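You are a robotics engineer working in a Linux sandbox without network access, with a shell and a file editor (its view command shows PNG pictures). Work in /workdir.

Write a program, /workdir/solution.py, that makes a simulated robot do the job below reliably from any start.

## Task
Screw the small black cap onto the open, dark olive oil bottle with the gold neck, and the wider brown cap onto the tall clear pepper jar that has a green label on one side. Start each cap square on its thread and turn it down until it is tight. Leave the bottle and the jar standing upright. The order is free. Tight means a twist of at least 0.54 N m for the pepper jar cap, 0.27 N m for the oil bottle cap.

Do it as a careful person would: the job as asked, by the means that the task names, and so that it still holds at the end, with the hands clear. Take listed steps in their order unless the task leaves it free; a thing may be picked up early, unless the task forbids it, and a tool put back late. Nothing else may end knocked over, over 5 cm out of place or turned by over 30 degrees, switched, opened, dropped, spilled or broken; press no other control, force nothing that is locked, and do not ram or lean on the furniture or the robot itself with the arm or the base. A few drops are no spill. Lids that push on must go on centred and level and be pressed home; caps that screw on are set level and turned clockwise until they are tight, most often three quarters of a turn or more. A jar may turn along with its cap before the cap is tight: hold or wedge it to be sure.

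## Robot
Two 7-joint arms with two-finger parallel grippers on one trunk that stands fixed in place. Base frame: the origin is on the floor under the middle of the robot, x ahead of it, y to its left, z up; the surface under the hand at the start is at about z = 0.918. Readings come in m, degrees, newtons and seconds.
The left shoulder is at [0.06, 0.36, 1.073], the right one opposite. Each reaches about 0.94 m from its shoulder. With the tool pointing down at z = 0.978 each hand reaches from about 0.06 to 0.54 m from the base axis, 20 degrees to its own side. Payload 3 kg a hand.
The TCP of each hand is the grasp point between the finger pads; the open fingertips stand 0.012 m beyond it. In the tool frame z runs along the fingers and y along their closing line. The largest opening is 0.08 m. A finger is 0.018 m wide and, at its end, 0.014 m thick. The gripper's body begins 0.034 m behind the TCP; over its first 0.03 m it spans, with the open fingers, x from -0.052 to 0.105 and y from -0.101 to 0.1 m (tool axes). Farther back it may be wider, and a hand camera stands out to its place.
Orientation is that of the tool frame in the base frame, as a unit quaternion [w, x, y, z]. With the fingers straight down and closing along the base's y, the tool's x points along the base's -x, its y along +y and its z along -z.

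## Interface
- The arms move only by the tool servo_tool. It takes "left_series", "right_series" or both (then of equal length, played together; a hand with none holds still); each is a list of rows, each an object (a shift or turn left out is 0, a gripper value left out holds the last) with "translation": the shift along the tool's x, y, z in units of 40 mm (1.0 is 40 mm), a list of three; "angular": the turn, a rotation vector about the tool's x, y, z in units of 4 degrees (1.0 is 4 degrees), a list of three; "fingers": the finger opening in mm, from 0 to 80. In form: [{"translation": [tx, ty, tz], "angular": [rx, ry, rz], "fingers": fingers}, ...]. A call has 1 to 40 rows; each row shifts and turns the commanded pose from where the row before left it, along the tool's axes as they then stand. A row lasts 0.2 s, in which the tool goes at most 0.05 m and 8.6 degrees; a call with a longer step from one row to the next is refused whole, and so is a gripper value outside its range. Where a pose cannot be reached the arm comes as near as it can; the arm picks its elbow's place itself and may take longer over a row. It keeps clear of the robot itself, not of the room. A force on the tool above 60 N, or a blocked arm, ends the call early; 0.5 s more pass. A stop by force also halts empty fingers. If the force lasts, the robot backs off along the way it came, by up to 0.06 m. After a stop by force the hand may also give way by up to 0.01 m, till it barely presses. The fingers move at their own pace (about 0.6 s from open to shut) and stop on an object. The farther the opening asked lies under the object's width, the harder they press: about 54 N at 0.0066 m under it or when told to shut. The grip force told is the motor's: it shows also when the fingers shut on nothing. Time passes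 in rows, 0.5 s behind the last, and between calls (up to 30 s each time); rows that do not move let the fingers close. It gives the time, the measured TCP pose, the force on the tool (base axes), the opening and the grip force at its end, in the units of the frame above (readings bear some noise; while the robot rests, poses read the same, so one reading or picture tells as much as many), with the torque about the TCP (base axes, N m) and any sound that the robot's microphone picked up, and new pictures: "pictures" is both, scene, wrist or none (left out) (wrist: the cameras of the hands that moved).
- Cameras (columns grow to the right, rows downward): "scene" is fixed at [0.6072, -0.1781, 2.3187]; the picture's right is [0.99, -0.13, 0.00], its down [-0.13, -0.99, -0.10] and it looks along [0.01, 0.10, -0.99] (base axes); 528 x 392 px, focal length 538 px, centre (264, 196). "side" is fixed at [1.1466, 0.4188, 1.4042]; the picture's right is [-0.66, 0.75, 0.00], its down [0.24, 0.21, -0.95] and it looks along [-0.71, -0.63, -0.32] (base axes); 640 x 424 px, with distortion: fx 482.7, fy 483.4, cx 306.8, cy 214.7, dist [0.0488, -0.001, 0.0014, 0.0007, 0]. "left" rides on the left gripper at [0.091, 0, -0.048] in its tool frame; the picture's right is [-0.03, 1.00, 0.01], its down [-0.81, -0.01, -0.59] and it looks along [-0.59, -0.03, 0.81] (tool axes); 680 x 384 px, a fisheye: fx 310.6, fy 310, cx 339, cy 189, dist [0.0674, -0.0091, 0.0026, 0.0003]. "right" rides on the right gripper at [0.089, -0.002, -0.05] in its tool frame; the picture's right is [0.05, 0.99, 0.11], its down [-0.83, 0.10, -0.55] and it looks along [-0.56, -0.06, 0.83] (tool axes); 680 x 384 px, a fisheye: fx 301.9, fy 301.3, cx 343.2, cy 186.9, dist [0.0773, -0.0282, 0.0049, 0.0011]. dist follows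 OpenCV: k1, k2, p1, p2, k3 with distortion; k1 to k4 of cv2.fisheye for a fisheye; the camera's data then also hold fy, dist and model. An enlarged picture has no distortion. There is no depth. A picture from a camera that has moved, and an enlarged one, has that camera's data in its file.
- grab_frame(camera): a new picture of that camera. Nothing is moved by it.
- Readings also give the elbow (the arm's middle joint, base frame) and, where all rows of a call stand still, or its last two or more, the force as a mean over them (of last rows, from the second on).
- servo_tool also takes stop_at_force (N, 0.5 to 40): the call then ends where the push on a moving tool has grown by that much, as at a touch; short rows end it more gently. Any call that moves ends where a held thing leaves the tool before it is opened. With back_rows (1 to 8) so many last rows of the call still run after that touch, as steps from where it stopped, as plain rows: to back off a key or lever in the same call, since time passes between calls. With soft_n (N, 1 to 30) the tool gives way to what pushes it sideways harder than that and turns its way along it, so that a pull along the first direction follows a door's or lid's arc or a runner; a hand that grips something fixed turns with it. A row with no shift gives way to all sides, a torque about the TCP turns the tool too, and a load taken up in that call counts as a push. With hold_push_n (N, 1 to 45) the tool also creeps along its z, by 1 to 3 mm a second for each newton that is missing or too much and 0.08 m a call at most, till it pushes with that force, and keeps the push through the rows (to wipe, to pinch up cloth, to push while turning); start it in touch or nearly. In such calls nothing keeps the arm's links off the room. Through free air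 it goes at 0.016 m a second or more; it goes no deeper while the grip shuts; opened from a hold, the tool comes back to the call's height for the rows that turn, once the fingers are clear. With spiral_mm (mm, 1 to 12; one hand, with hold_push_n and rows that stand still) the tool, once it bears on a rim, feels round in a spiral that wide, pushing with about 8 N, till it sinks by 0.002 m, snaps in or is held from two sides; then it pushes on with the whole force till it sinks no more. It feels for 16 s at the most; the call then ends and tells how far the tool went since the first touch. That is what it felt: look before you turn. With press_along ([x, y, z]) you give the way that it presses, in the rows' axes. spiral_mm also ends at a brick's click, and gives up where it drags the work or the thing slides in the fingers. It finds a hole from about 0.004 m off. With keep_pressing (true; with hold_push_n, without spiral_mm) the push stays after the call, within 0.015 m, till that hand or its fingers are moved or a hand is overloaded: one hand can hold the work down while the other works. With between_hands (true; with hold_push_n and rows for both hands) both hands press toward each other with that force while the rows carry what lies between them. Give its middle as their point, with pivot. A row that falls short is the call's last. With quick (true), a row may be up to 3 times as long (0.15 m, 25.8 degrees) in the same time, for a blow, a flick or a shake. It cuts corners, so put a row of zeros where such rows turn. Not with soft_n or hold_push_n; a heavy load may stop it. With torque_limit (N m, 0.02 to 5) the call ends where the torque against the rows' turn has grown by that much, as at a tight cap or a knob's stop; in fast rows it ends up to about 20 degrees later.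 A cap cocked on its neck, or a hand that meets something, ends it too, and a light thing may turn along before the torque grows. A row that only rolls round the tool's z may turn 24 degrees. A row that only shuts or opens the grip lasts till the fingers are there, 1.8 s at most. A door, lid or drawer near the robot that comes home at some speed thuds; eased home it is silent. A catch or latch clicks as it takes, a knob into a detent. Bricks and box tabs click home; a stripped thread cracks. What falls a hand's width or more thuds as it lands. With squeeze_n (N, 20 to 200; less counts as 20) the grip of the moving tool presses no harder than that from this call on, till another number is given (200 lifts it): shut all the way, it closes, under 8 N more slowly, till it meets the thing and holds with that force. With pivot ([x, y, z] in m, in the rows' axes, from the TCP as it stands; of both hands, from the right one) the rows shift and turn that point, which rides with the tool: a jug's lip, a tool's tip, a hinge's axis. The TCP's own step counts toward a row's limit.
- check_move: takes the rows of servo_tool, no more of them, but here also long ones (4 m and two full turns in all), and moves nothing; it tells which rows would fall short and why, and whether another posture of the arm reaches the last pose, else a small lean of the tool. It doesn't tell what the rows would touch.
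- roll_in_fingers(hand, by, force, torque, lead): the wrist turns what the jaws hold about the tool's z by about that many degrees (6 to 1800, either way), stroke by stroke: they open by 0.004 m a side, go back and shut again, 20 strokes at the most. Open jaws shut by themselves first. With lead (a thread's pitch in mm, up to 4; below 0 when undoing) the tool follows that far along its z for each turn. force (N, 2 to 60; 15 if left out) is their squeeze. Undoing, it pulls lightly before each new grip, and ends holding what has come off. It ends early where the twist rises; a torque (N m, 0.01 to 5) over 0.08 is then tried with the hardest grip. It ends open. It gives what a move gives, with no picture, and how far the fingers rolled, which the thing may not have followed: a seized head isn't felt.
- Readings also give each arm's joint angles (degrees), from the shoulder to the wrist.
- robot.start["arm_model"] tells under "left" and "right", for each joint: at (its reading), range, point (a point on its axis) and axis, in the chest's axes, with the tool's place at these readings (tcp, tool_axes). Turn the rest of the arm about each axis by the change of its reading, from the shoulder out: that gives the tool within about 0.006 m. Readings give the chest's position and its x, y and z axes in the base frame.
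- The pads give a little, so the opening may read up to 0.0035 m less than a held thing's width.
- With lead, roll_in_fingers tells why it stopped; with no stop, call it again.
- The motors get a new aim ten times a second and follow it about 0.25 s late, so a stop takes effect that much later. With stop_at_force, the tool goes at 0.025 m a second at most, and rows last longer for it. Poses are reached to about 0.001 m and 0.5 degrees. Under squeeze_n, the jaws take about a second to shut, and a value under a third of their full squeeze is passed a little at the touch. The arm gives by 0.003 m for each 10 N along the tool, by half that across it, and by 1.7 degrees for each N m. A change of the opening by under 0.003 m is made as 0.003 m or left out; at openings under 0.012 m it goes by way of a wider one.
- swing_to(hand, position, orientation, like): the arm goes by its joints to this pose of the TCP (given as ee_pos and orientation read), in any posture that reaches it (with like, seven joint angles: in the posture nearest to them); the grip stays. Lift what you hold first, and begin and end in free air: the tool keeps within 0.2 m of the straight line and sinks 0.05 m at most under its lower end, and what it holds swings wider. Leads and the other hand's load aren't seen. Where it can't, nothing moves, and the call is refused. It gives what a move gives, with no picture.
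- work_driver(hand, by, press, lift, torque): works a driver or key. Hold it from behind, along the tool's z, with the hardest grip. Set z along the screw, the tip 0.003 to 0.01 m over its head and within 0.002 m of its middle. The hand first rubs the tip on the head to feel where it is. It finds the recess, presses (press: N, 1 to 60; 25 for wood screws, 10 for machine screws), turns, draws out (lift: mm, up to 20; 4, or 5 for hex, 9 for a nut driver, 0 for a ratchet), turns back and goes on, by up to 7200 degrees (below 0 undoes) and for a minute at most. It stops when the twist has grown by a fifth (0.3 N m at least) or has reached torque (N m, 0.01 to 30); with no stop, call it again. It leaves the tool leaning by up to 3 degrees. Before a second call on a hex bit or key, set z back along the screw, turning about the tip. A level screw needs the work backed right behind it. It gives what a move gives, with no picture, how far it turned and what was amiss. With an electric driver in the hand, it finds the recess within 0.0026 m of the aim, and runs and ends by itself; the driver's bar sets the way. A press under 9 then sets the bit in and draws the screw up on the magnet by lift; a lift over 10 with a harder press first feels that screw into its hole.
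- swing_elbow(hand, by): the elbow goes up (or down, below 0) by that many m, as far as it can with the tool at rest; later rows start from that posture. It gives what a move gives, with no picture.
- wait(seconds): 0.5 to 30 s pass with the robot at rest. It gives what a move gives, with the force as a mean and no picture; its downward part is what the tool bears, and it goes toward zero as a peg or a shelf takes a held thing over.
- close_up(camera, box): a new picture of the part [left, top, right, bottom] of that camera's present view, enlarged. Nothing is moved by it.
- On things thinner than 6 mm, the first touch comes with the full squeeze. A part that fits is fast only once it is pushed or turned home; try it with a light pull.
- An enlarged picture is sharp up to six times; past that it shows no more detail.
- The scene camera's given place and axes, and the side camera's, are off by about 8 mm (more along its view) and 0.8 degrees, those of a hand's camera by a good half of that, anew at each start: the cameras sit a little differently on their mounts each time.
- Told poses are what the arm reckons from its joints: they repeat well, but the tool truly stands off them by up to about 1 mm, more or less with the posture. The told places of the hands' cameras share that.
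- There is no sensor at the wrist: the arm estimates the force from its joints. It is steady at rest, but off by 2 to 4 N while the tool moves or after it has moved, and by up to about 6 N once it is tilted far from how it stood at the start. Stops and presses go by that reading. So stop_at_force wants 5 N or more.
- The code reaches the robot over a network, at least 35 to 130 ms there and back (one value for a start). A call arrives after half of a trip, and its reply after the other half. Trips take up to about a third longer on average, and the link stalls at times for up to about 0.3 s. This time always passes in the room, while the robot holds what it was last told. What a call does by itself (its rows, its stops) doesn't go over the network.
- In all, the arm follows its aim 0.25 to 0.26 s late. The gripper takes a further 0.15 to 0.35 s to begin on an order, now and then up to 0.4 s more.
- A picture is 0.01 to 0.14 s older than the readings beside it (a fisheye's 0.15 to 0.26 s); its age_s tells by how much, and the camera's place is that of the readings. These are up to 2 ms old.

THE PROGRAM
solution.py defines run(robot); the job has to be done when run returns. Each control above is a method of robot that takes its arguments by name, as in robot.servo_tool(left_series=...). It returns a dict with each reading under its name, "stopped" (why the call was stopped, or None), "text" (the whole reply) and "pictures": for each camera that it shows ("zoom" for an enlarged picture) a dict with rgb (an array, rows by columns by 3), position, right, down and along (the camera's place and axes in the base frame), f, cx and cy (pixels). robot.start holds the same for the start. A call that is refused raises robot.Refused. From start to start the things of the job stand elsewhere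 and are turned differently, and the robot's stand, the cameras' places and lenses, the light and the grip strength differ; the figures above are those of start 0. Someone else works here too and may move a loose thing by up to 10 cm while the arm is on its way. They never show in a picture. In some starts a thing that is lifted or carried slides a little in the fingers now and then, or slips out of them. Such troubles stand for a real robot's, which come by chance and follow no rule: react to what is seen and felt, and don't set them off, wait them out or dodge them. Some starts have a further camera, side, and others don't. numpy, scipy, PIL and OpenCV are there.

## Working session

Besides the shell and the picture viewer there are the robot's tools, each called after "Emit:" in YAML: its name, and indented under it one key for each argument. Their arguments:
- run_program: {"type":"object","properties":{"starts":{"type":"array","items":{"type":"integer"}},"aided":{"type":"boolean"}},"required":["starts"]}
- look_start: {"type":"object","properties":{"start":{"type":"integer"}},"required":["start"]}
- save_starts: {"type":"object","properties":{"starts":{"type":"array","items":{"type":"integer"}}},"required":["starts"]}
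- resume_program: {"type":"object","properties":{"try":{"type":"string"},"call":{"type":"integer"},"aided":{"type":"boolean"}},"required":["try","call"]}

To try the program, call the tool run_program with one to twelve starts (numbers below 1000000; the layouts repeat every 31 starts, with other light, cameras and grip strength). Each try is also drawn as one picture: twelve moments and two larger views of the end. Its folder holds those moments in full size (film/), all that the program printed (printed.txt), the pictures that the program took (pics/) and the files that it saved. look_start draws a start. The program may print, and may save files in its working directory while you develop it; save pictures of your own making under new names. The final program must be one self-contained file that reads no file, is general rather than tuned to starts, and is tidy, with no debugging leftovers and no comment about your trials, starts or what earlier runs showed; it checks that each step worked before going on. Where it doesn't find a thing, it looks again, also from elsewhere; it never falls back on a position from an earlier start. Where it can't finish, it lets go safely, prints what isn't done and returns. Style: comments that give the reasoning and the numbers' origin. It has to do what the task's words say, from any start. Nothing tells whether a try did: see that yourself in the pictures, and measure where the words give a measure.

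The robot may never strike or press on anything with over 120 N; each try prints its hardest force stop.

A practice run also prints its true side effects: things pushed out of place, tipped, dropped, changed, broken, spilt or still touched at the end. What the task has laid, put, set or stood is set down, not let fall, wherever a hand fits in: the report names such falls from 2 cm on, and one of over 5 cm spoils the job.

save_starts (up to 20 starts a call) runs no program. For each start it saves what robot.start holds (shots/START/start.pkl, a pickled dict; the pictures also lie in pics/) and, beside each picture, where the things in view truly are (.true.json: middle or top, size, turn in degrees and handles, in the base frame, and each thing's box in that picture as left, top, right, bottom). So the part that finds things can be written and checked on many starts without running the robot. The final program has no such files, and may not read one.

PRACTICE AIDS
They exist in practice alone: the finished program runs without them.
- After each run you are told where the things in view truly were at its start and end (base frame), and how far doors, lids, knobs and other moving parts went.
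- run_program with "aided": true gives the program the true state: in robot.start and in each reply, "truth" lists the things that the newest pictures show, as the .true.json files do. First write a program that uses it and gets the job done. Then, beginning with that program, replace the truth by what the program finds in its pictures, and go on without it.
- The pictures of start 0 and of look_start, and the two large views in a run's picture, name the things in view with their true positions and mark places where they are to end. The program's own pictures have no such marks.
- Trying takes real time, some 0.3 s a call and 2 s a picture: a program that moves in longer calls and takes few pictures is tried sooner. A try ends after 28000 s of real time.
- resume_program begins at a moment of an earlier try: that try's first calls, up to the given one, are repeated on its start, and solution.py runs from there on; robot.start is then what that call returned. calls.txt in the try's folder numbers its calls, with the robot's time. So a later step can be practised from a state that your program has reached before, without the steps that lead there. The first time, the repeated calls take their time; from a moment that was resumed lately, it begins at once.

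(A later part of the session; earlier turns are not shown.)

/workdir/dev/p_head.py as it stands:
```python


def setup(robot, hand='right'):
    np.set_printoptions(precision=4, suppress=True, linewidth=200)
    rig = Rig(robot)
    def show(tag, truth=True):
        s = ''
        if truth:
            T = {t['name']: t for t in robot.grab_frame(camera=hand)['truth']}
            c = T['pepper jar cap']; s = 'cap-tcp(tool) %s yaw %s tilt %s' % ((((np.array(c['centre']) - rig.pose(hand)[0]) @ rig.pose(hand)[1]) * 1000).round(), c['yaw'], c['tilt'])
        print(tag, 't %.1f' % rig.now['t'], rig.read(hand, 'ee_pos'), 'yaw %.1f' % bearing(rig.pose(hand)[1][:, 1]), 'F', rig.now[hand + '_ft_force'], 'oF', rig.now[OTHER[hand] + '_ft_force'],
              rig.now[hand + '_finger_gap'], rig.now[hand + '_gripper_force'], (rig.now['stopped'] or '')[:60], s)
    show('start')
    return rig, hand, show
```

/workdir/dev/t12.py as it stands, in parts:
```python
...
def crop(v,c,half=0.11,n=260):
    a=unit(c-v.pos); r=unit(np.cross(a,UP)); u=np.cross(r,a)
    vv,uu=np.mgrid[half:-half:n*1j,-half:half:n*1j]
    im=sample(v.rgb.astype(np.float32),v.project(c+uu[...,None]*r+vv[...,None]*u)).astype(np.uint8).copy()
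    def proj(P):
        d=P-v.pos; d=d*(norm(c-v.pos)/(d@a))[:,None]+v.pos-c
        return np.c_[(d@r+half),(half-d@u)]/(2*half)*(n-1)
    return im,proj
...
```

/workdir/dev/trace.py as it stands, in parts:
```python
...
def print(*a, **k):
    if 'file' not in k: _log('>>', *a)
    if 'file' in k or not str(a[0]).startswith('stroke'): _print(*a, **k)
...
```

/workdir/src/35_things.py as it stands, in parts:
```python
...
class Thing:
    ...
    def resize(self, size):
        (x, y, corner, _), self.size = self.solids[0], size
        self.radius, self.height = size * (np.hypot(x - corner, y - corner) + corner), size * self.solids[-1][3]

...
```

Emit:
run_program:
  starts: [124,181,239,315,468,591,746,903]

```text
start 124: the program ran to its end; ended at 464 s after 276 calls; force stops 0; side effects: none; picture: runs/062_start124/film.png
truly, at the start (base frame, m): olive oil bottle middle [0.527, -0.195, 1.04], turned 125.0 degrees; pepper jar middle [0.792, -0.124, 1.017], turned 151.0 degrees; vinegar bottle cap middle [0.646, -0.301, 1.179], turned -153.0 degrees; paper bag middle [0.657, -0.294, 1.051]; vinegar bottle middle [0.646, -0.3, 1.053], turned -153.0 degrees; paper towel roll middle [0.649, -0.605, 1.076], turned -56.0 degrees
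truly, at the end (base frame, m): olive oil bottle middle [0.528, -0.196, 1.04], turned 124.0 degrees; pepper jar middle [0.793, -0.125, 1.017], turned 151.0 degrees; oil bottle cap middle [0.528, -0.196, 1.155], turned -79.0 degrees; vinegar bottle cap middle [0.646, -0.301, 1.179], turned -153.0 degrees
truly, parts that move: salt jar clasp turns from 0 (shut) to 100 (open) degrees: 0 at the start, 0 to 0 on the way, 0 at the end; salt jar lid turns from 0 (shut) to 125 (open) degrees: -0 at the start, -0 to -0 on the way, -0 at the end
The black cap is tight on the oil bottle: 0.62 N m after 276 degrees.
The brown cap is tight on the pepper jar: 0.86 N m after 273 degrees.

start 181: the program ran to its end; ended at 384 s after 245 calls; force stops 0; side effects: none; picture: runs/062_start181/film.png
truly, at the start (base frame, m): olive oil bottle middle [0.446, -0.066, 1.03], turned 23.0 degrees; pepper jar middle [0.54, 0.039, 1.007], turned 75.0 degrees; vinegar bottle cap middle [0.49, -0.248, 1.169], turned -167.0 degrees; paper bag middle [0.501, -0.244, 1.041]; vinegar bottle middle [0.489, -0.248, 1.043], turned -167.0 degrees; paper towel roll middle [0.407, -0.456, 1.084], turned -82.0 degrees
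truly, at the end (base frame, m): olive oil bottle middle [0.446, -0.065, 1.03], turned 23.0 degrees; pepper jar middle [0.541, 0.039, 1.007], turned 73.0 degrees; vinegar bottle cap middle [0.49, -0.248, 1.169], turned -167.0 degrees; paper towel roll middle [0.407, -0.456, 1.084], turned -82.0 degrees
truly, parts that move: salt jar clasp turns from 0 (shut) to 100 (open) degrees: 0 at the start, 0 to 0 on the way, 0 at the end; salt jar lid turns from 0 (shut) to 125 (open) degrees: -0 at the start, -0 to -0 on the way, -0 at the end; food cupboard right door turns from 0 (shut) to 105 (open) degrees: 0 at the start, 0 to 0 on the way, 0 at the end
The black cap is tight on the oil bottle: 0.75 N m after 271 degrees.
The brown cap is tight on the pepper jar: 1.04 N m after 273 degrees.

start 239: the program ran to its end; ended at 482 s after 283 calls; force stops 0; side effects: none; picture: runs/062_start239/film.png
truly, at the start (base frame, m): olive oil bottle middle [0.677, 0.406, 1.032], turned -161.0 degrees; pepper jar middle [0.708, 0.292, 1.009], turned 75.0 degrees; squash half middle [0.378, 0.214, 0.991], turned 55.0 degrees; squash half middle [0.513, 0.248, 0.985], turned 61.0 degrees; squash end middle [0.515, 0.354, 0.962], turned 51.0 degrees; squash end middle [0.579, 0.336, 0.961], turned 13.0 degrees; ice cream scoop middle [0.419, 0.091, 0.966], turned 37.0 degrees
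truly, at the end (base frame, m): olive oil bottle middle [0.676, 0.405, 1.032], turned -170.0 degrees; pepper jar middle [0.711, 0.294, 1.009], turned 74.0 degrees; oil bottle cap middle [0.676, 0.405, 1.148], turned -7.0 degrees; glass lid middle [0.434, -0.304, 1.022], turned 175.0 degrees
truly, parts that move: salt jar lid turns from 0 (shut) to 125 (open) degrees: -0 at the start, -0 to -0 on the way, -0 at the end; salt jar clasp turns from 0 (shut) to 100 (open) degrees: 0 at the start, 0 to 0 on the way, 0 at the end; pan cupboard first drawer slides from 0 (shut) to 380 (open) mm: 0 at the start, 0 to 0 on the way, 0 at the end
The brown cap is tight on the pepper jar: 0.88 N m after 271 degrees.
The black cap is tight on the oil bottle: 0.94 N m after 278 degrees.

start 315: the program ran to its end; ended at 375 s after 223 calls; force stops 0; side effects: none; picture: runs/062_start315/film.png
truly, at the start (base frame, m): olive oil bottle middle [0.367, -0.061, 1.028], turned 81.0 degrees; pepper jar middle [0.719, -0.171, 1.005], turned -169.0 degrees; vinegar bottle cap middle [0.53, -0.311, 1.167], turned -166.0 degrees; paper bag middle [0.542, -0.306, 1.039]; vinegar bottle middle [0.53, -0.311, 1.04], turned -166.0 degrees; paper towel roll middle [0.474, -0.576, 1.079], turned -88.0 degrees; paper towel stand middle [0.473, -0.575, 1.078], turned -58.0 degrees
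truly, at the end (base frame, m): olive oil bottle middle [0.368, -0.06, 1.028], turned 81.0 degrees; pepper jar middle [0.719, -0.17, 1.005], turned -170.0 degrees; vinegar bottle cap middle [0.53, -0.311, 1.167], turned -166.0 degrees; paper towel roll middle [0.474, -0.576, 1.079], turned -88.0 degrees; paper bag middle [0.542, -0.306, 1.039]
truly, parts that move: salt jar clasp turns from 0 (shut) to 100 (open) degrees: 0 at the start, 0 to 0 on the way, 0 at the end; salt jar lid turns from 0 (shut) to 125 (open) degrees: -0 at the start, -0 to -0 on the way, -0 at the end; pan cupboard second drawer slides from 0 (shut) to 380 (open) mm: 0 at the start, 0 to 0 on the way, 0 at the end; pan cupboard first drawer slides from 0 (shut) to 380 (open) mm: 0 at the start, 0 to 0 on the way, 0 at the end
The black cap is tight on the oil bottle: 0.70 N m after 271 degrees.
The brown cap is tight on the pepper jar: 0.88 N m after 272 degrees.

start 468: the program ran to its end; ended at 408 s after 248 calls; force stops 0; side effects: none; picture: runs/062_start468/film.png
truly, at the start (base frame, m): olive oil bottle middle [0.386, -0.098, 1.026], turned -124.0 degrees; pepper jar middle [0.519, -0.038, 1.003], turned 14.0 degrees; vinegar bottle cap middle [0.47, -0.312, 1.166], turned -153.0 degrees; paper bag middle [0.481, -0.305, 1.038]; vinegar bottle middle [0.47, -0.312, 1.039], turned -153.0 degrees; paper towel roll middle [0.401, -0.526, 1.085], turned -123.0 degrees; salt jar clasp middle [0.557, 0.385, 0.991], turned to 0.0 degrees (shut 0.0, open 100.0); salt jar lid middle [0.596, 0.368, 0.985], turned to -0.0 degrees (shut 0.0, open 125.0); squash end middle [0.756, -0.198, 0.955], turned -163.0 degrees; pepper jar cap middle [0.605, -0.051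, 0.917], turned -98.0 degrees; salt jar middle [0.597, 0.368, 0.942], turned -113.0 degrees
truly, at the end (base frame, m): olive oil bottle middle [0.387, -0.098, 1.026], turned -125.0 degrees; pepper jar middle [0.518, -0.037, 1.003], turned 12.0 degrees; vinegar bottle cap middle [0.47, -0.312, 1.166], turned -153.0 degrees; paper towel roll middle [0.401, -0.526, 1.085], turned -123.0 degrees; oil bottle cap middle [0.387, -0.098, 1.142], turned 18.0 degrees; paper bag middle [0.481, -0.305, 1.038]; vinegar bottle middle [0.47, -0.312, 1.039], turned -153.0 degrees
truly, parts that move: salt jar clasp turns from 0 (shut) to 100 (open) degrees: 0 at the start, 0 to 0 on the way, 0 at the end; salt jar lid turns from 0 (shut) to 125 (open) degrees: -0 at the start, -0 to -0 on the way, -0 at the end
The black cap is tight on the oil bottle: 0.68 N m after 273 degrees.
The brown cap is tight on the pepper jar: 1.09 N m after 273 degrees.

start 591: the program ran to its end; ended at 335 s after 201 calls; force stops 0; side effects: none; picture: runs/062_start591/film.png
truly, at the start (base frame, m): olive oil bottle middle [0.452, -0.061, 1.029], turned 130.0 degrees; pepper jar middle [0.603, -0.095, 1.006], turned -32.0 degrees; vinegar bottle cap middle [0.588, -0.303, 1.168], turned -156.0 degrees; paper bag middle [0.599, -0.296, 1.04]; vinegar bottle middle [0.588, -0.302, 1.042], turned -156.0 degrees
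truly, at the end (base frame, m): olive oil bottle middle [0.451, -0.061, 1.029], turned 130.0 degrees; pepper jar middle [0.602, -0.094, 1.006], turned -33.0 degrees; vinegar bottle cap middle [0.588, -0.303, 1.168], turned -156.0 degrees; paper towel roll middle [0.491, -0.62, 1.085], turned -160.0 degrees
truly, parts that move: salt jar clasp turns from 0 (shut) to 100 (open) degrees: 0 at the start, 0 to 0 on the way, 0 at the end; salt jar lid turns from 0 (shut) to 125 (open) degrees: -0 at the start, -0 to -0 on the way, -0 at the end
The black cap is tight on the oil bottle: 0.62 N m after 271 degrees.
The brown cap is tight on the pepper jar: 1.18 N m after 272 degrees.

start 746: the program ran to its end; ended at 347 s after 204 calls; force stops 0; side effects: none; picture: runs/062_start746/film.png
truly, at the start (base frame, m): olive oil bottle middle [0.452, -0.061, 1.029], turned 130.0 degrees; pepper jar middle [0.603, -0.095, 1.006], turned -32.0 degrees; vinegar bottle cap middle [0.588, -0.303, 1.168], turned -156.0 degrees; paper bag middle [0.599, -0.296, 1.04]; vinegar bottle middle [0.588, -0.302, 1.042], turned -156.0 degrees; salt jar clasp middle [0.728, 0.291, 0.993], turned to 0.0 degrees (shut 0.0, open 100.0)
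truly, at the end (base frame, m): olive oil bottle middle [0.454, -0.061, 1.029], turned 129.0 degrees; pepper jar middle [0.604, -0.094, 1.006], turned -33.0 degrees; vinegar bottle cap middle [0.588, -0.303, 1.168], turned -156.0 degrees; paper towel roll middle [0.491, -0.62, 1.085], turned -160.0 degrees
truly, parts that move: salt jar clasp turns from 0 (shut) to 100 (open) degrees: 0 at the start, 0 to 0 on the way, 0 at the end; salt jar lid turns from 0 (shut) to 125 (open) degrees: -0 at the start, -0 to -0 on the way, -0 at the end
The black cap is tight on the oil bottle: 0.74 N m after 275 degrees.
The brown cap is tight on the pepper jar: 0.88 N m after 273 degrees.

start 903: the program ran to its end; ended at 877 s after 446 calls; force stops 0; side effects: none; picture: runs/062_start903/film.png
truly, at the start (base frame, m): olive oil bottle middle [0.96, 0.197, 1.045], turned 11.0 degrees; pepper jar middle [0.737, 0.361, 1.022], turned -131.0 degrees; squash half middle [0.546, 0.218, 0.997], turned 61.0 degrees; squash half middle [0.411, 0.186, 1.005], turned 55.0 degrees; squash end middle [0.549, 0.324, 0.974], turned 51.0 degrees; squash end middle [0.613, 0.306, 0.974], turned 13.0 degrees; ice cream scoop middle [0.451, 0.062, 0.979], turned 37.0 degrees; carving board middle [0.481, 0.121, 0.944], turned 97.0 degrees
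truly, at the end (base frame, m): olive oil bottle middle [0.962, 0.197, 1.045], turned 10.0 degrees; pepper jar middle [0.724, 0.352, 1.022], turned -130.0 degrees; glass lid middle [0.469, -0.329, 1.025], turned -143.0 degrees
truly, parts that move: salt jar lid turns from 0 (shut) to 125 (open) degrees: -0 at the start, -0 to -0 on the way, -0 at the end; salt jar clasp turns from 0 (shut) to 100 (open) degrees: 0 at the start, 0 to 0 on the way, 0 at the end; mixer speed dial turns from 0 (shut) to 120 (open) degrees: 0 at the start, 0 to 0 on the way, 0 at the end
The black cap is tight on the oil bottle: 0.64 N m after 274 degrees.
The brown cap is tight on the pepper jar: 0.85 N m after 273 degrees.
Looking again, since the left arm was stopped: stopped in row 16 (left hand): the held thing left the tool; the commanded pose is now the measured one.
Looking again, since the left arm was stopped: stopped in row 5 (left hand): the held thing left the tool; the commanded pose is now the measured one.
Looking again, since the left arm was stopped: stopped in row 1 (left hand): the held thing left the tool; the commanded pose is now the measured one.
```

```bash
cd /workdir; cat > dev/ends.py <<'E'
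import sys,glob
from PIL import Image, ImageDraw
R=sorted(glob.glob(f'/workdir/runs/{sys.argv[1]}_start*'))
im=Image.new('RGB',(1920,300*((len(R)+1)//2)))
for i,r in enumerate(R):
    a=Image.open(r+'/film.png').convert('RGB'); a=a.crop((0,a.height-400,a.width,a.height)).resize((960,300),Image.LANCZOS); ImageDraw.Draw(a).text((2,2),r.split('start')[-1],fill=(255,255,0)); im.paste(a,(960*(i%2),300*(i//2)))
im.save('/tmp/m.png')
E
python dev/ends.py 062; python -c "
print(sorted(s%31 for s in (101,146,207,288,352,419,533,670)), sorted(s%31 for s in (124,181,239,315,468,591,746,903)))"
```

```text
[6, 8, 9, 11, 16, 19, 21, 22] [0, 2, 2, 3, 4, 5, 22, 26]
```

View /tmp/m.png

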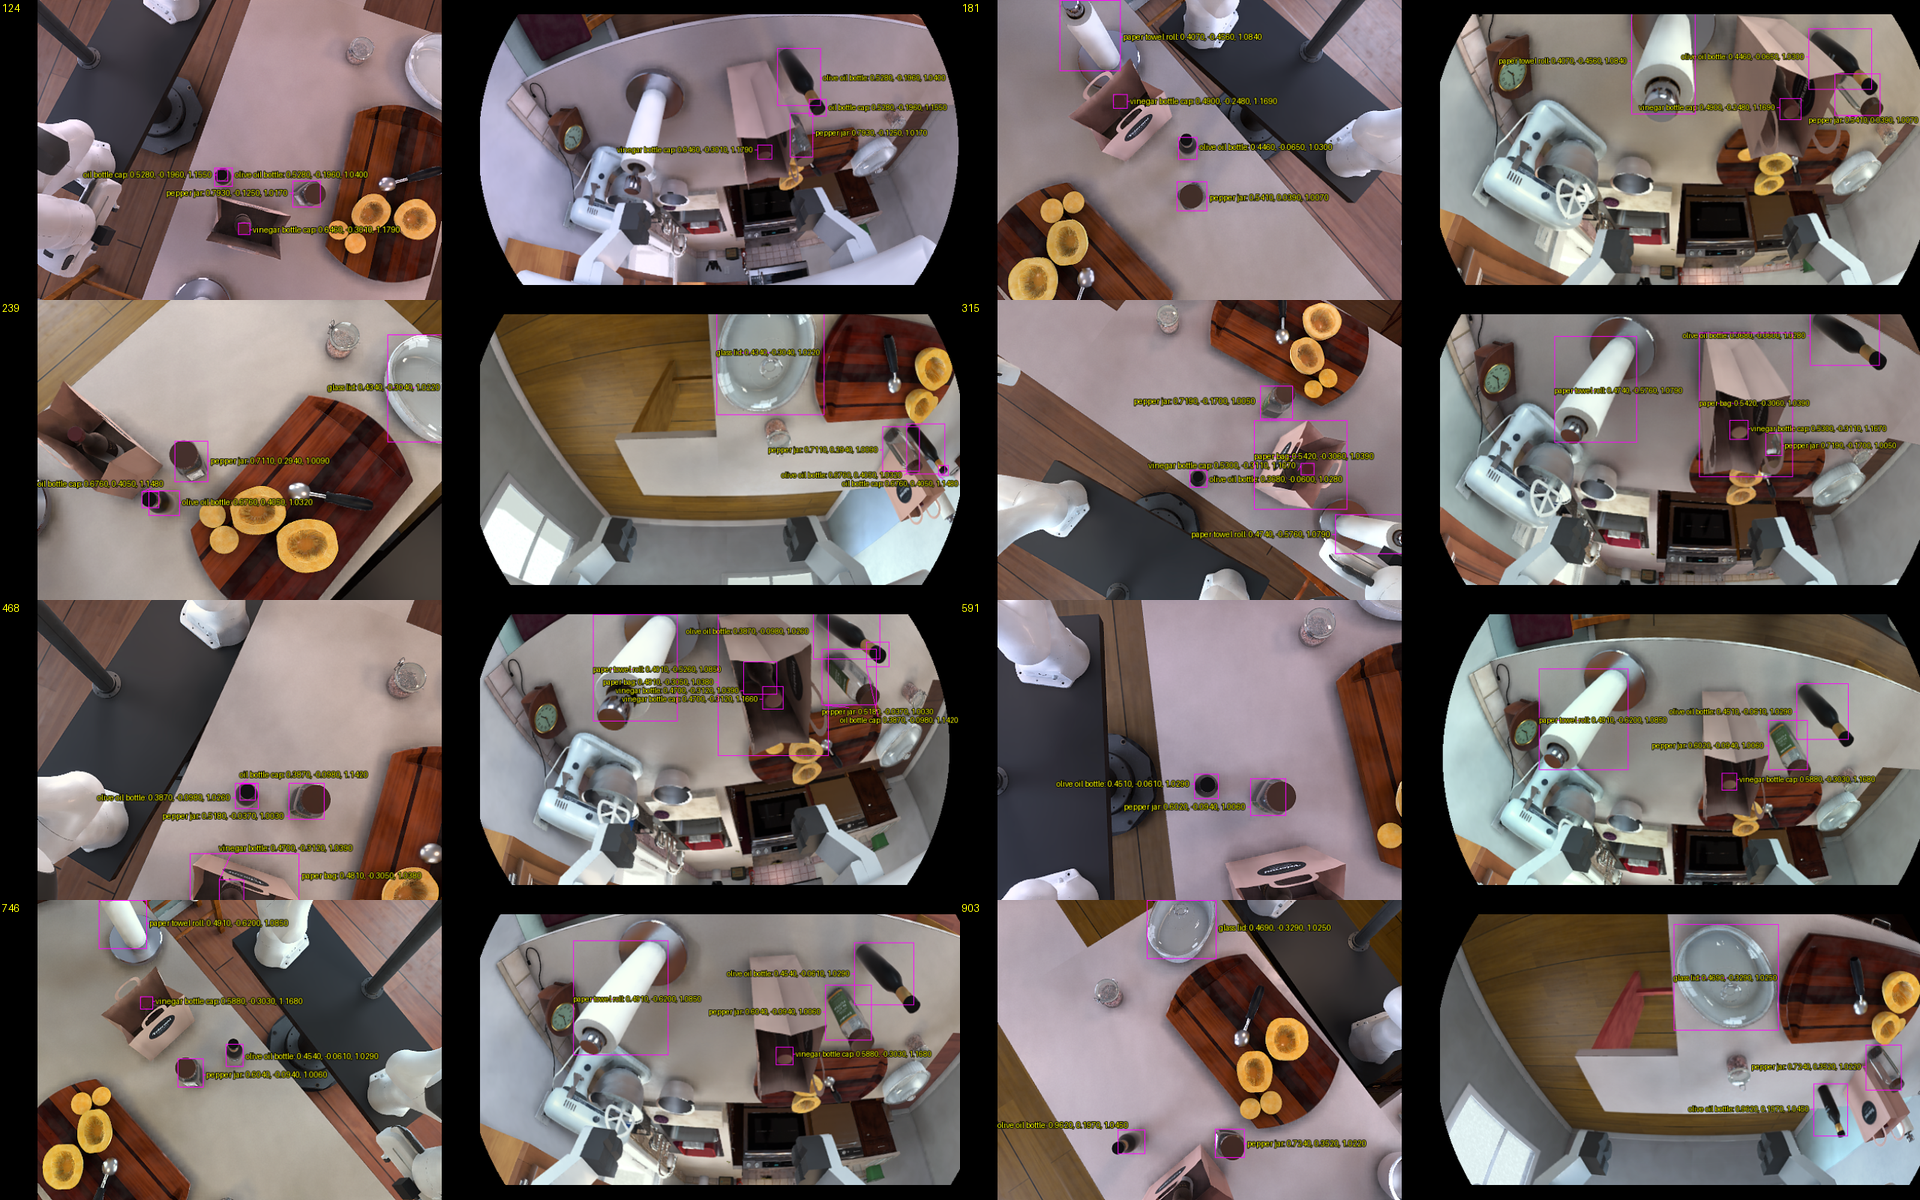

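Emit:
run_program:
  starts: [1241,2177,3420,4662,5903,7144,8385,9627]

```text
start 1241: the program ran to its end; ended at 404 s after 244 calls; force stops 0; side effects: none; picture: runs/063_start1241/film.png
truly, at the start (base frame, m): olive oil bottle middle [0.433, 0.085, 1.026], turned 43.0 degrees; pepper jar middle [0.676, -0.07, 1.003], turned 0.0 degrees; vinegar bottle cap middle [0.553, -0.223, 1.165], turned -156.0 degrees; paper bag middle [0.564, -0.216, 1.037]; vinegar bottle middle [0.553, -0.222, 1.038], turned -156.0 degrees; paper towel roll middle [0.457, -0.506, 1.073], turned -60.0 degrees; paper towel stand middle [0.456, -0.505, 1.084], turned -30.0 degrees; squash end middle [0.844, -0.12, 0.954], turned -166.0 degrees
truly, at the end (base frame, m): olive oil bottle middle [0.43, 0.086, 1.026], turned 43.0 degrees; pepper jar middle [0.693, -0.062, 1.003], turned 0.0 degrees; vinegar bottle cap middle [0.553, -0.223, 1.165], turned -156.0 degrees; paper towel roll middle [0.457, -0.506, 1.073], turned -60.0 degrees; oil bottle cap middle [0.43, 0.086, 1.141], turned 17.0 degrees
truly, parts that move: salt jar clasp turns from 0 (shut) to 100 (open) degrees: 0 at the start, 0 to 0 on the way, 0 at the end; salt jar lid turns from 0 (shut) to 125 (open) degrees: -0 at the start, -0 to -0 on the way, -0 at the end; food cupboard right door turns from 0 (shut) to 105 (open) degrees: 0 at the start, 0 to 0 on the way, 0 at the end
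The black cap is tight on the oil bottle: 0.83 N m after 274 degrees.
The brown cap is tight on the pepper jar: 0.87 N m after 272 degrees.

start 2177: the program ran to its end; ended at 896 s after 412 calls; force stops 0; side effects: none; picture: runs/063_start2177/film.png
truly, at the start (base frame, m): olive oil bottle middle [0.944, 0.227, 1.034], turned 149.0 degrees; pepper jar middle [0.644, 0.594, 1.011], turned -82.0 degrees; squash end middle [0.499, 0.391, 0.963], turned 54.0 degrees; squash end middle [0.564, 0.376, 0.962], turned 16.0 degrees; vinegar bottle cap middle [0.852, 0.486, 1.173], turned 26.0 degrees; squash half middle [0.502, 0.285, 0.986], turned 64.0 degrees; squash half middle [0.369, 0.245, 0.989], turned 58.0 degrees; ice cream scoop middle [0.416, 0.123, 0.967], turned 40.0 degrees; glass lid middle [0.458, -0.301, 1.02], turned -174.0 degrees; paper bag middle [0.841, 0.479, 1.045]
truly, at the end (base frame, m): olive oil bottle middle [0.945, 0.226, 1.034], turned 150.0 degrees; pepper jar middle [0.646, 0.598, 1.011], turned -84.0 degrees; glass lid middle [0.458, -0.301, 1.02], turned -174.0 degrees
truly, parts that move: salt jar lid turns from 0 (shut) to 125 (open) degrees: -0 at the start, -0 to -0 on the way, -0 at the end; salt jar clasp turns from 0 (shut) to 100 (open) degrees: 0 at the start, 0 to 0 on the way, 0 at the end; mixer speed dial turns from 0 (shut) to 120 (open) degrees: 0 at the start, 0 to 0 on the way, 0 at the end
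The black cap is tight on the oil bottle: 0.56 N m after 275 degrees.
Looking again, since the left arm was stopped: stopped in row 6 (left hand): the held thing left the tool; the commanded pose is now the measured one.
Looking again, since the left arm was stopped: stopped in row 6 (left hand): the held thing left the tool; the commanded pose is now the measured one.
The brown cap is tight on the pepper jar: 1.02 N m after 272 degrees.
Looking again, since the pepper jar is not where it should be.
Looking again, since the left arm was stopped: stopped in row 1 (left hand): the held thing left the tool; the commanded pose is now the measured one.

start 3420: the program ran to its end; ended at 521 s after 288 calls; force stops 0; side effects: none; picture: runs/063_start3420/film.png
truly, at the start (base frame, m): olive oil bottle middle [0.916, 0.109, 1.031], turned -40.0 degrees; pepper jar middle [0.826, 0.23, 1.008], turned -146.0 degrees; salt jar clasp middle [0.663, 0.525, 0.996], turned to 0.0 degrees (shut 0.0, open 100.0); salt jar lid middle [0.666, 0.568, 0.99], turned to -0.0 degrees (shut 0.0, open 125.0); oil bottle cap middle [0.685, 0.32, 0.919], turned -90.0 degrees
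truly, at the end (base frame, m): olive oil bottle middle [0.913, 0.121, 1.031], turned -41.0 degrees; pepper jar middle [0.825, 0.23, 1.008], turned -147.0 degrees
truly, parts that move: salt jar clasp turns from 0 (shut) to 100 (open) degrees: 0 at the start, 0 to 0 on the way, 0 at the end; salt jar lid turns from 0 (shut) to 125 (open) degrees: -0 at the start, -0 to -0 on the way, -0 at the end
The brown cap is tight on the pepper jar: 0.92 N m after 274 degrees.
The black cap is tight on the oil bottle: 0.58 N m after 273 degrees.

start 4662: the program ran to its end; ended at 1732 s after 576 calls; force stops 0; side effects: none; picture: runs/063_start4662/film.png
truly, at the start (base frame, m): olive oil bottle middle [0.835, 0.193, 1.036], turned 105.0 degrees; pepper jar middle [0.734, 0.198, 1.013], turned 143.0 degrees; squash end middle [0.542, 0.297, 0.965], turned 47.0 degrees; ice cream scoop middle [0.428, 0.041, 0.97], turned 34.0 degrees; glass lid middle [0.462, -0.373, 1.018], turned -145.0 degrees; squash half middle [0.533, 0.191, 0.987], turned 57.0 degrees; squash end middle [0.605, 0.275, 0.964], turned 9.0 degrees; squash half middle [0.396, 0.167, 0.993], turned 51.0 degrees; salt jar lid middle [0.674, -0.281, 0.995], turned to -0.0 degrees (shut 0.0, open 125.0); salt jar clasp middle [0.699, -0.317, 1.0], turned to 0.0 degrees (shut 0.0, open 100.0); carving board middle [0.462, 0.098, 0.934], turned 94.0 degrees; casserole dish middle [0.462, -0.373, 0.953], turned -145.0 degrees; salt jar middle [0.674, -0.281, 0.951], turned 34.0 degrees
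truly, at the end (base frame, m): olive oil bottle middle [0.857, 0.198, 1.036], turned 98.0 degrees; pepper jar middle [0.734, 0.199, 1.013], turned 143.0 degrees; glass lid middle [0.462, -0.373, 1.018], turned -145.0 degrees
truly, parts that move: salt jar lid turns from 0 (shut) to 125 (open) degrees: -0 at the start, -0 to -0 on the way, -0 at the end; salt jar clasp turns from 0 (shut) to 100 (open) degrees: 0 at the start, 0 to 0 on the way, 0 at the end; pan cupboard first drawer slides from 0 (shut) to 380 (open) mm: 0 at the start, 0 to 0 on the way, 0 at the end; food cupboard left door turns from 0 (shut) to 92 (open) degrees: 0 at the start, 0 to 0 on the way, 0 at the end; mixer speed dial turns from 0 (shut) to 120 (open) degrees: 0 at the start, 0 to 0 on the way, 0 at the end; food cupboard right door turns from 0 (shut) to 105 (open) degrees: 0 at the start, 0 to 0 on the way, 0 at the end
Looking again, since the left arm was stopped: stopped (left hand): the held thing left the tool; the commanded pose is now the measured one.
The brown cap is not to be seen standing on the counter.
Looking again, since the left arm was stopped: stopped in row 5 (left hand): the held thing left the tool; the commanded pose is now the measured one.
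The brown cap is not to be seen standing on the counter.
The black cap is tight on the oil bottle: 0.64 N m after 275 degrees.
Looking again, since the oil bottle is not where it should be.
The brown cap is not to be seen standing on the counter.
The brown cap is not to be seen standing on the counter.
The brown cap is not to be seen standing on the counter.
The brown cap is not to be seen standing on the counter.
The brown cap is not to be seen standing on the counter.
The brown cap is not to be seen standing on the counter.
The brown cap is not to be seen standing on the counter.
The brown cap is not to be seen standing on the counter.
The brown cap is not to be seen standing on the counter.
The brown cap is not to be seen standing on the counter.
The brown cap is not to be seen standing on the counter.
The brown cap is not to be seen standing on the counter.
The brown cap is not to be seen standing on the counter.
The brown cap is not to be seen standing on the counter.
The brown cap is not to be seen standing on the counter.
The brown cap is not to be seen standing on the counter.
The brown cap is not to be seen standing on the counter.
Not done: the brown cap is not tight on the pepper jar

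start 5903: the program ran to its end; ended at 354 s after 223 calls; force stops 0; side effects: none; picture: runs/063_start5903/film.png
truly, at the start (base frame, m): olive oil bottle middle [0.493, -0.042, 1.027], turned -114.0 degrees; pepper jar middle [0.62, -0.121, 1.004], turned 61.0 degrees; vinegar bottle cap middle [0.594, -0.313, 1.166], turned -160.0 degrees; paper bag middle [0.605, -0.307, 1.038]; vinegar bottle middle [0.594, -0.312, 1.039], turned -160.0 degrees; paper towel roll middle [0.562, -0.518, 1.077], turned -163.0 degrees; paper towel stand middle [0.563, -0.517, 1.073], turned -133.0 degrees
truly, at the end (base frame, m): olive oil bottle middle [0.494, -0.041, 1.027], turned -115.0 degrees; pepper jar middle [0.622, -0.122, 1.004], turned 61.0 degrees; vinegar bottle cap middle [0.594, -0.313, 1.166], turned -160.0 degrees; paper towel roll middle [0.562, -0.518, 1.077], turned -163.0 degrees
truly, parts that move: salt jar clasp turns from 0 (shut) to 100 (open) degrees: 0 at the start, 0 to 0 on the way, 0 at the end; salt jar lid turns from 0 (shut) to 125 (open) degrees: -0 at the start, -0 to -0 on the way, -0 at the end
The black cap is tight on the oil bottle: 0.65 N m after 271 degrees.
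The brown cap is tight on the pepper jar: 1.00 N m after 273 degrees.

start 7144: the program ran to its end; ended at 989 s after 435 calls; force stops 0; side effects: none; picture: runs/063_start7144/film.png
truly, at the start (base frame, m): olive oil bottle middle [0.882, 0.143, 1.028], turned 12.0 degrees; pepper jar middle [0.746, 0.444, 1.005], turned -88.0 degrees; ice cream scoop middle [0.427, 0.06, 0.962], turned 33.0 degrees; squash half middle [0.396, 0.186, 0.985], turned 51.0 degrees; squash end middle [0.543, 0.315, 0.958], turned 47.0 degrees; squash half middle [0.533, 0.209, 0.98], turned 57.0 degrees; carving board middle [0.461, 0.117, 0.927], turned 93.0 degrees
truly, at the end (base frame, m): olive oil bottle middle [0.898, 0.14, 1.028], turned 14.0 degrees; pepper jar middle [0.739, 0.455, 1.005], turned -86.0 degrees; glass lid middle [0.403, -0.363, 1.018], turned -174.0 degrees
truly, parts that move: salt jar lid turns from 0 (shut) to 125 (open) degrees: -0 at the start, -0 to -0 on the way, -0 at the end; salt jar clasp turns from 0 (shut) to 100 (open) degrees: 0 at the start, 0 to 0 on the way, 0 at the end
The black cap is tight on the oil bottle: 0.55 N m after 273 degrees.
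Looking again, since the pepper jar is not where it should be.
Looking again, since the pepper jar is not where it should be.
Looking again, since the pepper jar is not where it should be.
Looking again, since the pepper jar is not where it should be.
Looking again, since the pepper jar is not where it should be.
The brown cap is tight on the pepper jar: 0.94 N m after 270 degrees.

start 8385: the program ran to its end; ended at 557 s after 350 calls; force stops 0; side effects: none; picture: runs/063_start8385/film.png
truly, at the start (base frame, m): olive oil bottle middle [0.47, 0.003, 1.043], turned 20.0 degrees; pepper jar middle [0.581, -0.041, 1.02], turned -132.0 degrees; vinegar bottle cap middle [0.548, -0.354, 1.182], turned -160.0 degrees; salt jar clasp middle [0.653, 0.295, 1.008], turned to 0.0 degrees (shut 0.0, open 100.0); paper bag middle [0.56, -0.348, 1.054]; salt jar lid middle [0.693, 0.281, 1.002], turned to -0.0 degrees (shut 0.0, open 125.0); vinegar bottle middle [0.548, -0.353, 1.056], turned -160.0 degrees; salt jar middle [0.693, 0.281, 0.958], turned -109.0 degrees
truly, at the end (base frame, m): olive oil bottle middle [0.473, 0.005, 1.043], turned 19.0 degrees; pepper jar middle [0.581, -0.04, 1.02], turned -132.0 degrees; vinegar bottle cap middle [0.548, -0.354, 1.182], turned -160.0 degrees; paper towel roll middle [0.491, -0.644, 1.099], turned -79.0 degrees; paper bag middle [0.56, -0.348, 1.054]; vinegar bottle middle [0.548, -0.353, 1.056], turned -160.0 degrees
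truly, parts that move: salt jar clasp turns from 0 (shut) to 100 (open) degrees: 0 at the start, 0 to 0 on the way, 0 at the end; salt jar lid turns from 0 (shut) to 125 (open) degrees: -0 at the start, -0 to -0 on the way, -0 at the end
Looking again, since the black cap did not go over the neck.
The black cap is tight on the oil bottle: 0.77 N m after 272 degrees.
The brown cap is tight on the pepper jar: 0.91 N m after 273 degrees.

start 9627: the program ran to its end; ended at 418 s after 247 calls; force stops 0; side effects: none; picture: runs/063_start9627/film.png
truly, at the start (base frame, m): olive oil bottle middle [0.726, -0.16, 1.032], turned -154.0 degrees; pepper jar middle [0.857, 0.029, 1.009], turned -46.0 degrees; vinegar bottle cap middle [0.897, -0.138, 1.171], turned -120.0 degrees; salt jar clasp middle [0.6, 0.479, 0.996], turned to 0.0 degrees (shut 0.0, open 100.0); salt jar lid middle [0.603, 0.521, 0.991], turned to -0.0 degrees (shut 0.0, open 125.0); oil bottle cap middle [0.777, 0.234, 0.92], turned -30.0 degrees; paper bag middle [0.902, -0.126, 1.043]; salt jar middle [0.603, 0.522, 0.947], turned -4.0 degrees; vinegar bottle middle [0.896, -0.137, 1.044], turned -120.0 degrees
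truly, at the end (base frame, m): olive oil bottle middle [0.725, -0.159, 1.032], turned -155.0 degrees; pepper jar middle [0.858, 0.047, 1.009], turned -44.0 degrees
truly, parts that move: salt jar clasp turns from 0 (shut) to 100 (open) degrees: 0 at the start, 0 to 0 on the way, 0 at the end; salt jar lid turns from 0 (shut) to 125 (open) degrees: -0 at the start, -0 to -0 on the way, -0 at the end; pan cupboard second drawer slides from 0 (shut) to 380 (open) mm: 0 at the start, 0 to 0 on the way, 0 at the end; pan cupboard first drawer slides from 0 (shut) to 380 (open) mm: 0 at the start, 0 to 0 on the way, 0 at the end
The black cap is tight on the oil bottle: 0.63 N m after 273 degrees.
The brown cap is tight on the pepper jar: 0.89 N m after 271 degrees.
```

View /workdir/runs/063_start4662/film.png

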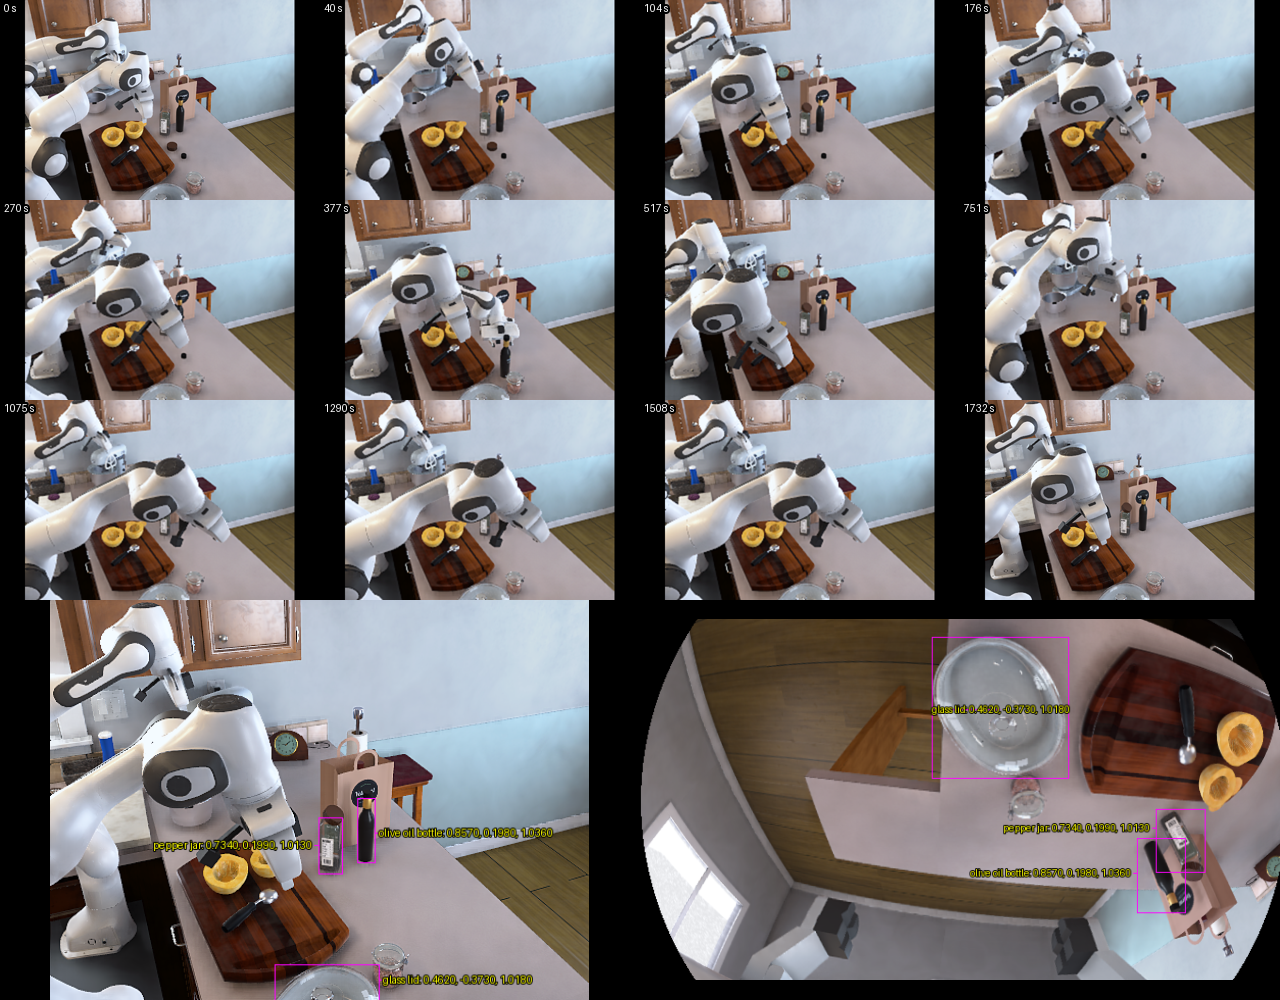

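```bash
cd /workdir; cat > dev/pl.sh <<'E'
ls /workdir/runs/$1/pics/*.png | xargs -n1 basename | sed 's/.png//' | awk -F_ '{a[$1]=a[$1] substr($2,1,1)} END{for(k in a) print k a[k]}' | sort | sed 's/.*lr$/./' | tr '\n' ' '; echo
E
for s in 4662 7144 8385; do echo $s; sh dev/pl.sh 063_start$s | cut -c1-900; done; sed -n 17,45p runs/063_start4662/calls.txt | tr '\n' ';'
```

```text
4662
000lrss . . . . . . . . . . . . 032l 036l . . . . . . . . . . . . 079l 083l . . . . . . . . . . . . 124l 128l 139l 153r 156r 167r 170r 179r 183r 192l 195l 203r 206r 213r 221r 227r 238r 244r 253l 257l 268l . . . . . . . . . . . . . . . . . . . . . . . . . . . . . . . . . . . . . . . . . . . . . . . . . . . . . . . . . . . . . . . . . . . . . . . . . . . . . . . . . . . . . . . . . . . . . . . . . . . . . . . . . . . . . . . . . . . . . . . . . . . . . . . . . . . . . . . . . . . . . . . . . . . . . . . . . . . . . . . . . . . . . . . . . . . . . . . . . . . . . . . . . . . . . . . . . . . . . . . . . . . . 
7144
000lrss . . . . . . . . . . . . 033l 037l 049l 058l 061l 070l 073l 082l 087l 098r 101r 110l 113l 120l 129l 136l 146l 152l 162l 165l 176l 182l 185l 196l 203l 206l 214l 217l . . . . . . . . . . . . 245l 248l . . . . . . . . . . . . 278l 281l . . . . . . . . . . . . 309l 313l . . . . . . . . . . . . 341l 344l . . . . . . . . . . . . 373l 376l 384l 388l 397l 401l 409r 412r 418r 424r 431r 438r 444r 453r 459r 469l 472l 482l 
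8385
000lrss . . . . . . . . . . . . 032l 036l 047l 050l 058l 068l 071l 079l 088l 091l 099l 108l 111l 119l 128l . . . . . . . . . . . . 169l 172l 183l 187l 195l 199l 208l 211l 219r 222r 229r 236r 243r 253r 260r 271r 274r 282r 285r 294r 298r 306l 309l 318r 321r 327r 334r 340r 346r 353r 360r 366r 377r 383r 
17 74.6 s swing_to;18 76.0 s swing_to;19 76.8 s servo_tool;20 78.8 s swing_to;21 80.7 s swing_to;22 82.7 s swing_to;23 83.8 s wait;24 83.9 s grab_frame;25 85.3 s servo_tool;26 86.3 s wait;27 86.4 s grab_frame;28 88.4 s servo_tool;29 90.1 s servo_tool;30 92.3 s servo_tool;31 93.8 s swing_to;32 97.1 s swing_to;33 98.5 s swing_to;34 100.7 s swing_to;35 102.1 s swing_to;36 104.3 s swing_to;37 105.3 s servo_tool;38 106.7 s servo_tool;39 107.8 s servo_tool;40 108.6 s servo_tool;41 111.9 s servo_tool;42 115.1 s servo_tool;43 118.3 s servo_tool;44 121.6 s servo_tool;45 124.8 s servo_tool;
```

```bash
cd /workdir && cat > dev/p_x.py <<'E'
def run(robot):
    rig, hand, show = setup(robot, 'left')
    print(robot.start['text'][-300:])
    r = robot.grab_frame(camera='left')
    for t in r['truth']:
        if t['name'].startswith('pepper'): print(t)
    r = robot.grab_frame(camera='side')
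    for t in r['truth']:
        if t['name'] == 'pepper jar cap':
            print(t)
    b = [t for t in r['truth'] if t['name'] == 'pepper jar cap'][0]
    P = r['pictures']['side']; d = np.array(b['centre']) - P['position']; u = P['cx'] + P['f'] * (d @ P['right']) / (d @ P['along']); v = P['cy'] + P['f'] * (d @ P['down']) / (d @ P['along'])
    robot.close_up(camera='side', box=[int(u - 40), int(v - 30), int(u + 40), int(v + 50)])
E
cat src/*.py dev/p_head.py dev/p_x.py > solution.py
```

```text
(no output)
```

Emit:
resume_program:
  try: "063_start4662"
  call: 32
  aided: true

```text
start 4662: the program ran to its end; ended at 97 s after 4 calls; force stops 0; side effects: pepper jar/cap is still touched; picture: runs/064_start4662/film.png
truly, at the start (base frame, m): olive oil bottle middle [0.835, 0.193, 1.036], turned 105.0 degrees; pepper jar middle [0.734, 0.198, 1.013], turned 143.0 degrees; squash end middle [0.542, 0.297, 0.965], turned 47.0 degrees; ice cream scoop middle [0.428, 0.041, 0.97], turned 34.0 degrees; glass lid middle [0.462, -0.373, 1.018], turned -145.0 degrees; squash half middle [0.533, 0.191, 0.987], turned 57.0 degrees; squash end middle [0.605, 0.275, 0.964], turned 9.0 degrees; squash half middle [0.396, 0.167, 0.993], turned 51.0 degrees; salt jar lid middle [0.674, -0.281, 0.995], turned to -0.0 degrees (shut 0.0, open 125.0); salt jar clasp middle [0.699, -0.317, 1.0], turned to 0.0 degrees (shut 0.0, open 100.0); carving board middle [0.462, 0.098, 0.934], turned 94.0 degrees; casserole dish middle [0.462, -0.373, 0.953], turned -145.0 degrees; salt jar middle [0.674, -0.281, 0.951], turned 34.0 degrees
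truly, at the end (base frame, m): olive oil bottle middle [0.835, 0.193, 1.036], turned 105.0 degrees; pepper jar middle [0.734, 0.198, 1.013], turned 143.0 degrees; pepper jar cap middle [0.714, 0.092, 1.217], turned -166.0 degrees; squash half middle [0.533, 0.191, 0.987], turned 57.0 degrees; vinegar bottle cap middle [0.904, 0.35, 1.175], turned 19.0 degrees; oil bottle cap middle [0.739, -0.051, 0.924], turned 33.0 degrees; squash end middle [0.605, 0.275, 0.964], turned 9.0 degrees; paper bag middle [0.892, 0.344, 1.047]; squash end middle [0.542, 0.297, 0.965], turned 47.0 degrees; vinegar bottle middle [0.904, 0.349, 1.049], turned 19.0 degrees; carving board middle [0.462, 0.098, 0.934], turned 94.0 degrees; squash half middle [0.396, 0.167, 0.993], turned 51.0 degrees; ice cream scoop middle [0.428, 0.041, 0.97], turned 34.0 degrees; glass lid middle [0.462, -0.373, 1.018], turned -145.0 degrees; salt jar lid middle [0.674, -0.281, 0.995], turned to -0.0 degrees (shut 0.0, open 125.0)
truly, parts that move: salt jar lid turns from 0 (shut) to 125 (open) degrees: -0 at the start, -0 to -0 on the way, -0 at the end; salt jar clasp turns from 0 (shut) to 100 (open) degrees: 0 at the start, 0 to 0 on the way, 0 at the end; pan cupboard first drawer slides from 0 (shut) to 380 (open) mm: 0 at the start, 0 to 0 on the way, 0 at the end
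start t 97.1 [0.7112 0.0916 1.2376] yaw 73.1 F [0.6, -2.9, -3.0] oF [1.3, -1.3, -0.3] 0.0601 32.5  cap-tcp(tool) [ 1.  0. 21.] yaw -166.0 tilt 10
-1.3, -0.3]
right_torque: [0.11, 0.29, -0.11]
right_finger_gap: 0.0799
right_gripper_force: 0.1
right_joint angles: [-9.3, -38.1, -0.4, 102.1, -0.3, 103.9, -9.6]
right_elbow: [-0.068, -0.3402, 1.373]
chest position: [-0.0, -0.0, 1.0729]
chest axes: [[1.0, 0.0, 0.0], [0.0, 1.0, 0.0], [0.0, 0.0, 1.0]]
{'name': 'pepper jar', 'centre': [0.734, 0.198, 1.013], 'size': [0.064, 0.072, 0.197], 'yaw': 143.0, 'tilt': 0, 'foot_top_z': [0.914, 1.111]}
{'name': 'pepper jar cap', 'centre': [0.714, 0.092, 1.217], 'size': [0.062, 0.061, 0.024], 'yaw': -166.0, 'tilt': 10, 'foot_top_z': [1.199, 1.236]}
{'name': 'pepper jar cap', 'centre': [0.714, 0.092, 1.217], 'size': [0.062, 0.061, 0.024], 'yaw': -166.0, 'tilt': 10, 'foot_top_z': [1.199, 1.236]}
```

Emit:
resume_program:
  try: "063_start4662"
  call: 36
  aided: true

```text
start 4662: the program crashed; ended at 103 s after 1 calls; force stops 0; side effects: none; picture: runs/065_start4662/film.png
truly, at the start (base frame, m): olive oil bottle middle [0.835, 0.193, 1.036], turned 105.0 degrees; pepper jar middle [0.734, 0.198, 1.013], turned 143.0 degrees; squash end middle [0.542, 0.297, 0.965], turned 47.0 degrees; ice cream scoop middle [0.428, 0.041, 0.97], turned 34.0 degrees; glass lid middle [0.462, -0.373, 1.018], turned -145.0 degrees; squash half middle [0.533, 0.191, 0.987], turned 57.0 degrees; squash end middle [0.605, 0.275, 0.964], turned 9.0 degrees; squash half middle [0.396, 0.167, 0.993], turned 51.0 degrees; salt jar lid middle [0.674, -0.281, 0.995], turned to -0.0 degrees (shut 0.0, open 125.0); salt jar clasp middle [0.699, -0.317, 1.0], turned to 0.0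 degrees (shut 0.0, open 100.0); carving board middle [0.462, 0.098, 0.934], turned 94.0 degrees; casserole dish middle [0.462, -0.373, 0.953], turned -145.0 degrees; salt jar middle [0.674, -0.281, 0.951], turned 34.0 degrees
truly, at the end (base frame, m): olive oil bottle middle [0.835, 0.193, 1.036], turned 105.0 degrees; pepper jar middle [0.734, 0.198, 1.013], turned 143.0 degrees; glass lid middle [0.462, -0.373, 1.018], turned -145.0 degrees
truly, parts that move: salt jar lid turns from 0 (shut) to 125 (open) degrees: -0 at the start, -0 to -0 on the way, -0 at the end; salt jar clasp turns from 0 (shut) to 100 (open) degrees: 0 at the start, 0 to 0 on the way, 0 at the end
Traceback (most recent call last):
  File "solution.py", line 1771, in run
    rig, hand, show = setup(robot, 'left')
                      ~~~~~^^^^^^^^^^^^^^^
  File "solution.py", line 1768, in setup
    show('start')
    ~~~~^^^^^^^^^
  File "solution.py", line 1765, in show
    c = T['pepper jar cap']; s = 'cap-tcp(tool) %s yaw %s tilt %s' % ((((np.array(c['centre']) - rig.pose(hand)[0]) @ rig.pose(hand)[1]) * 1000).round(), c['yaw'], c['tilt'])
        ~^^^^^^^^^^^^^^^^^^
KeyError: 'pepper jar cap'
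```

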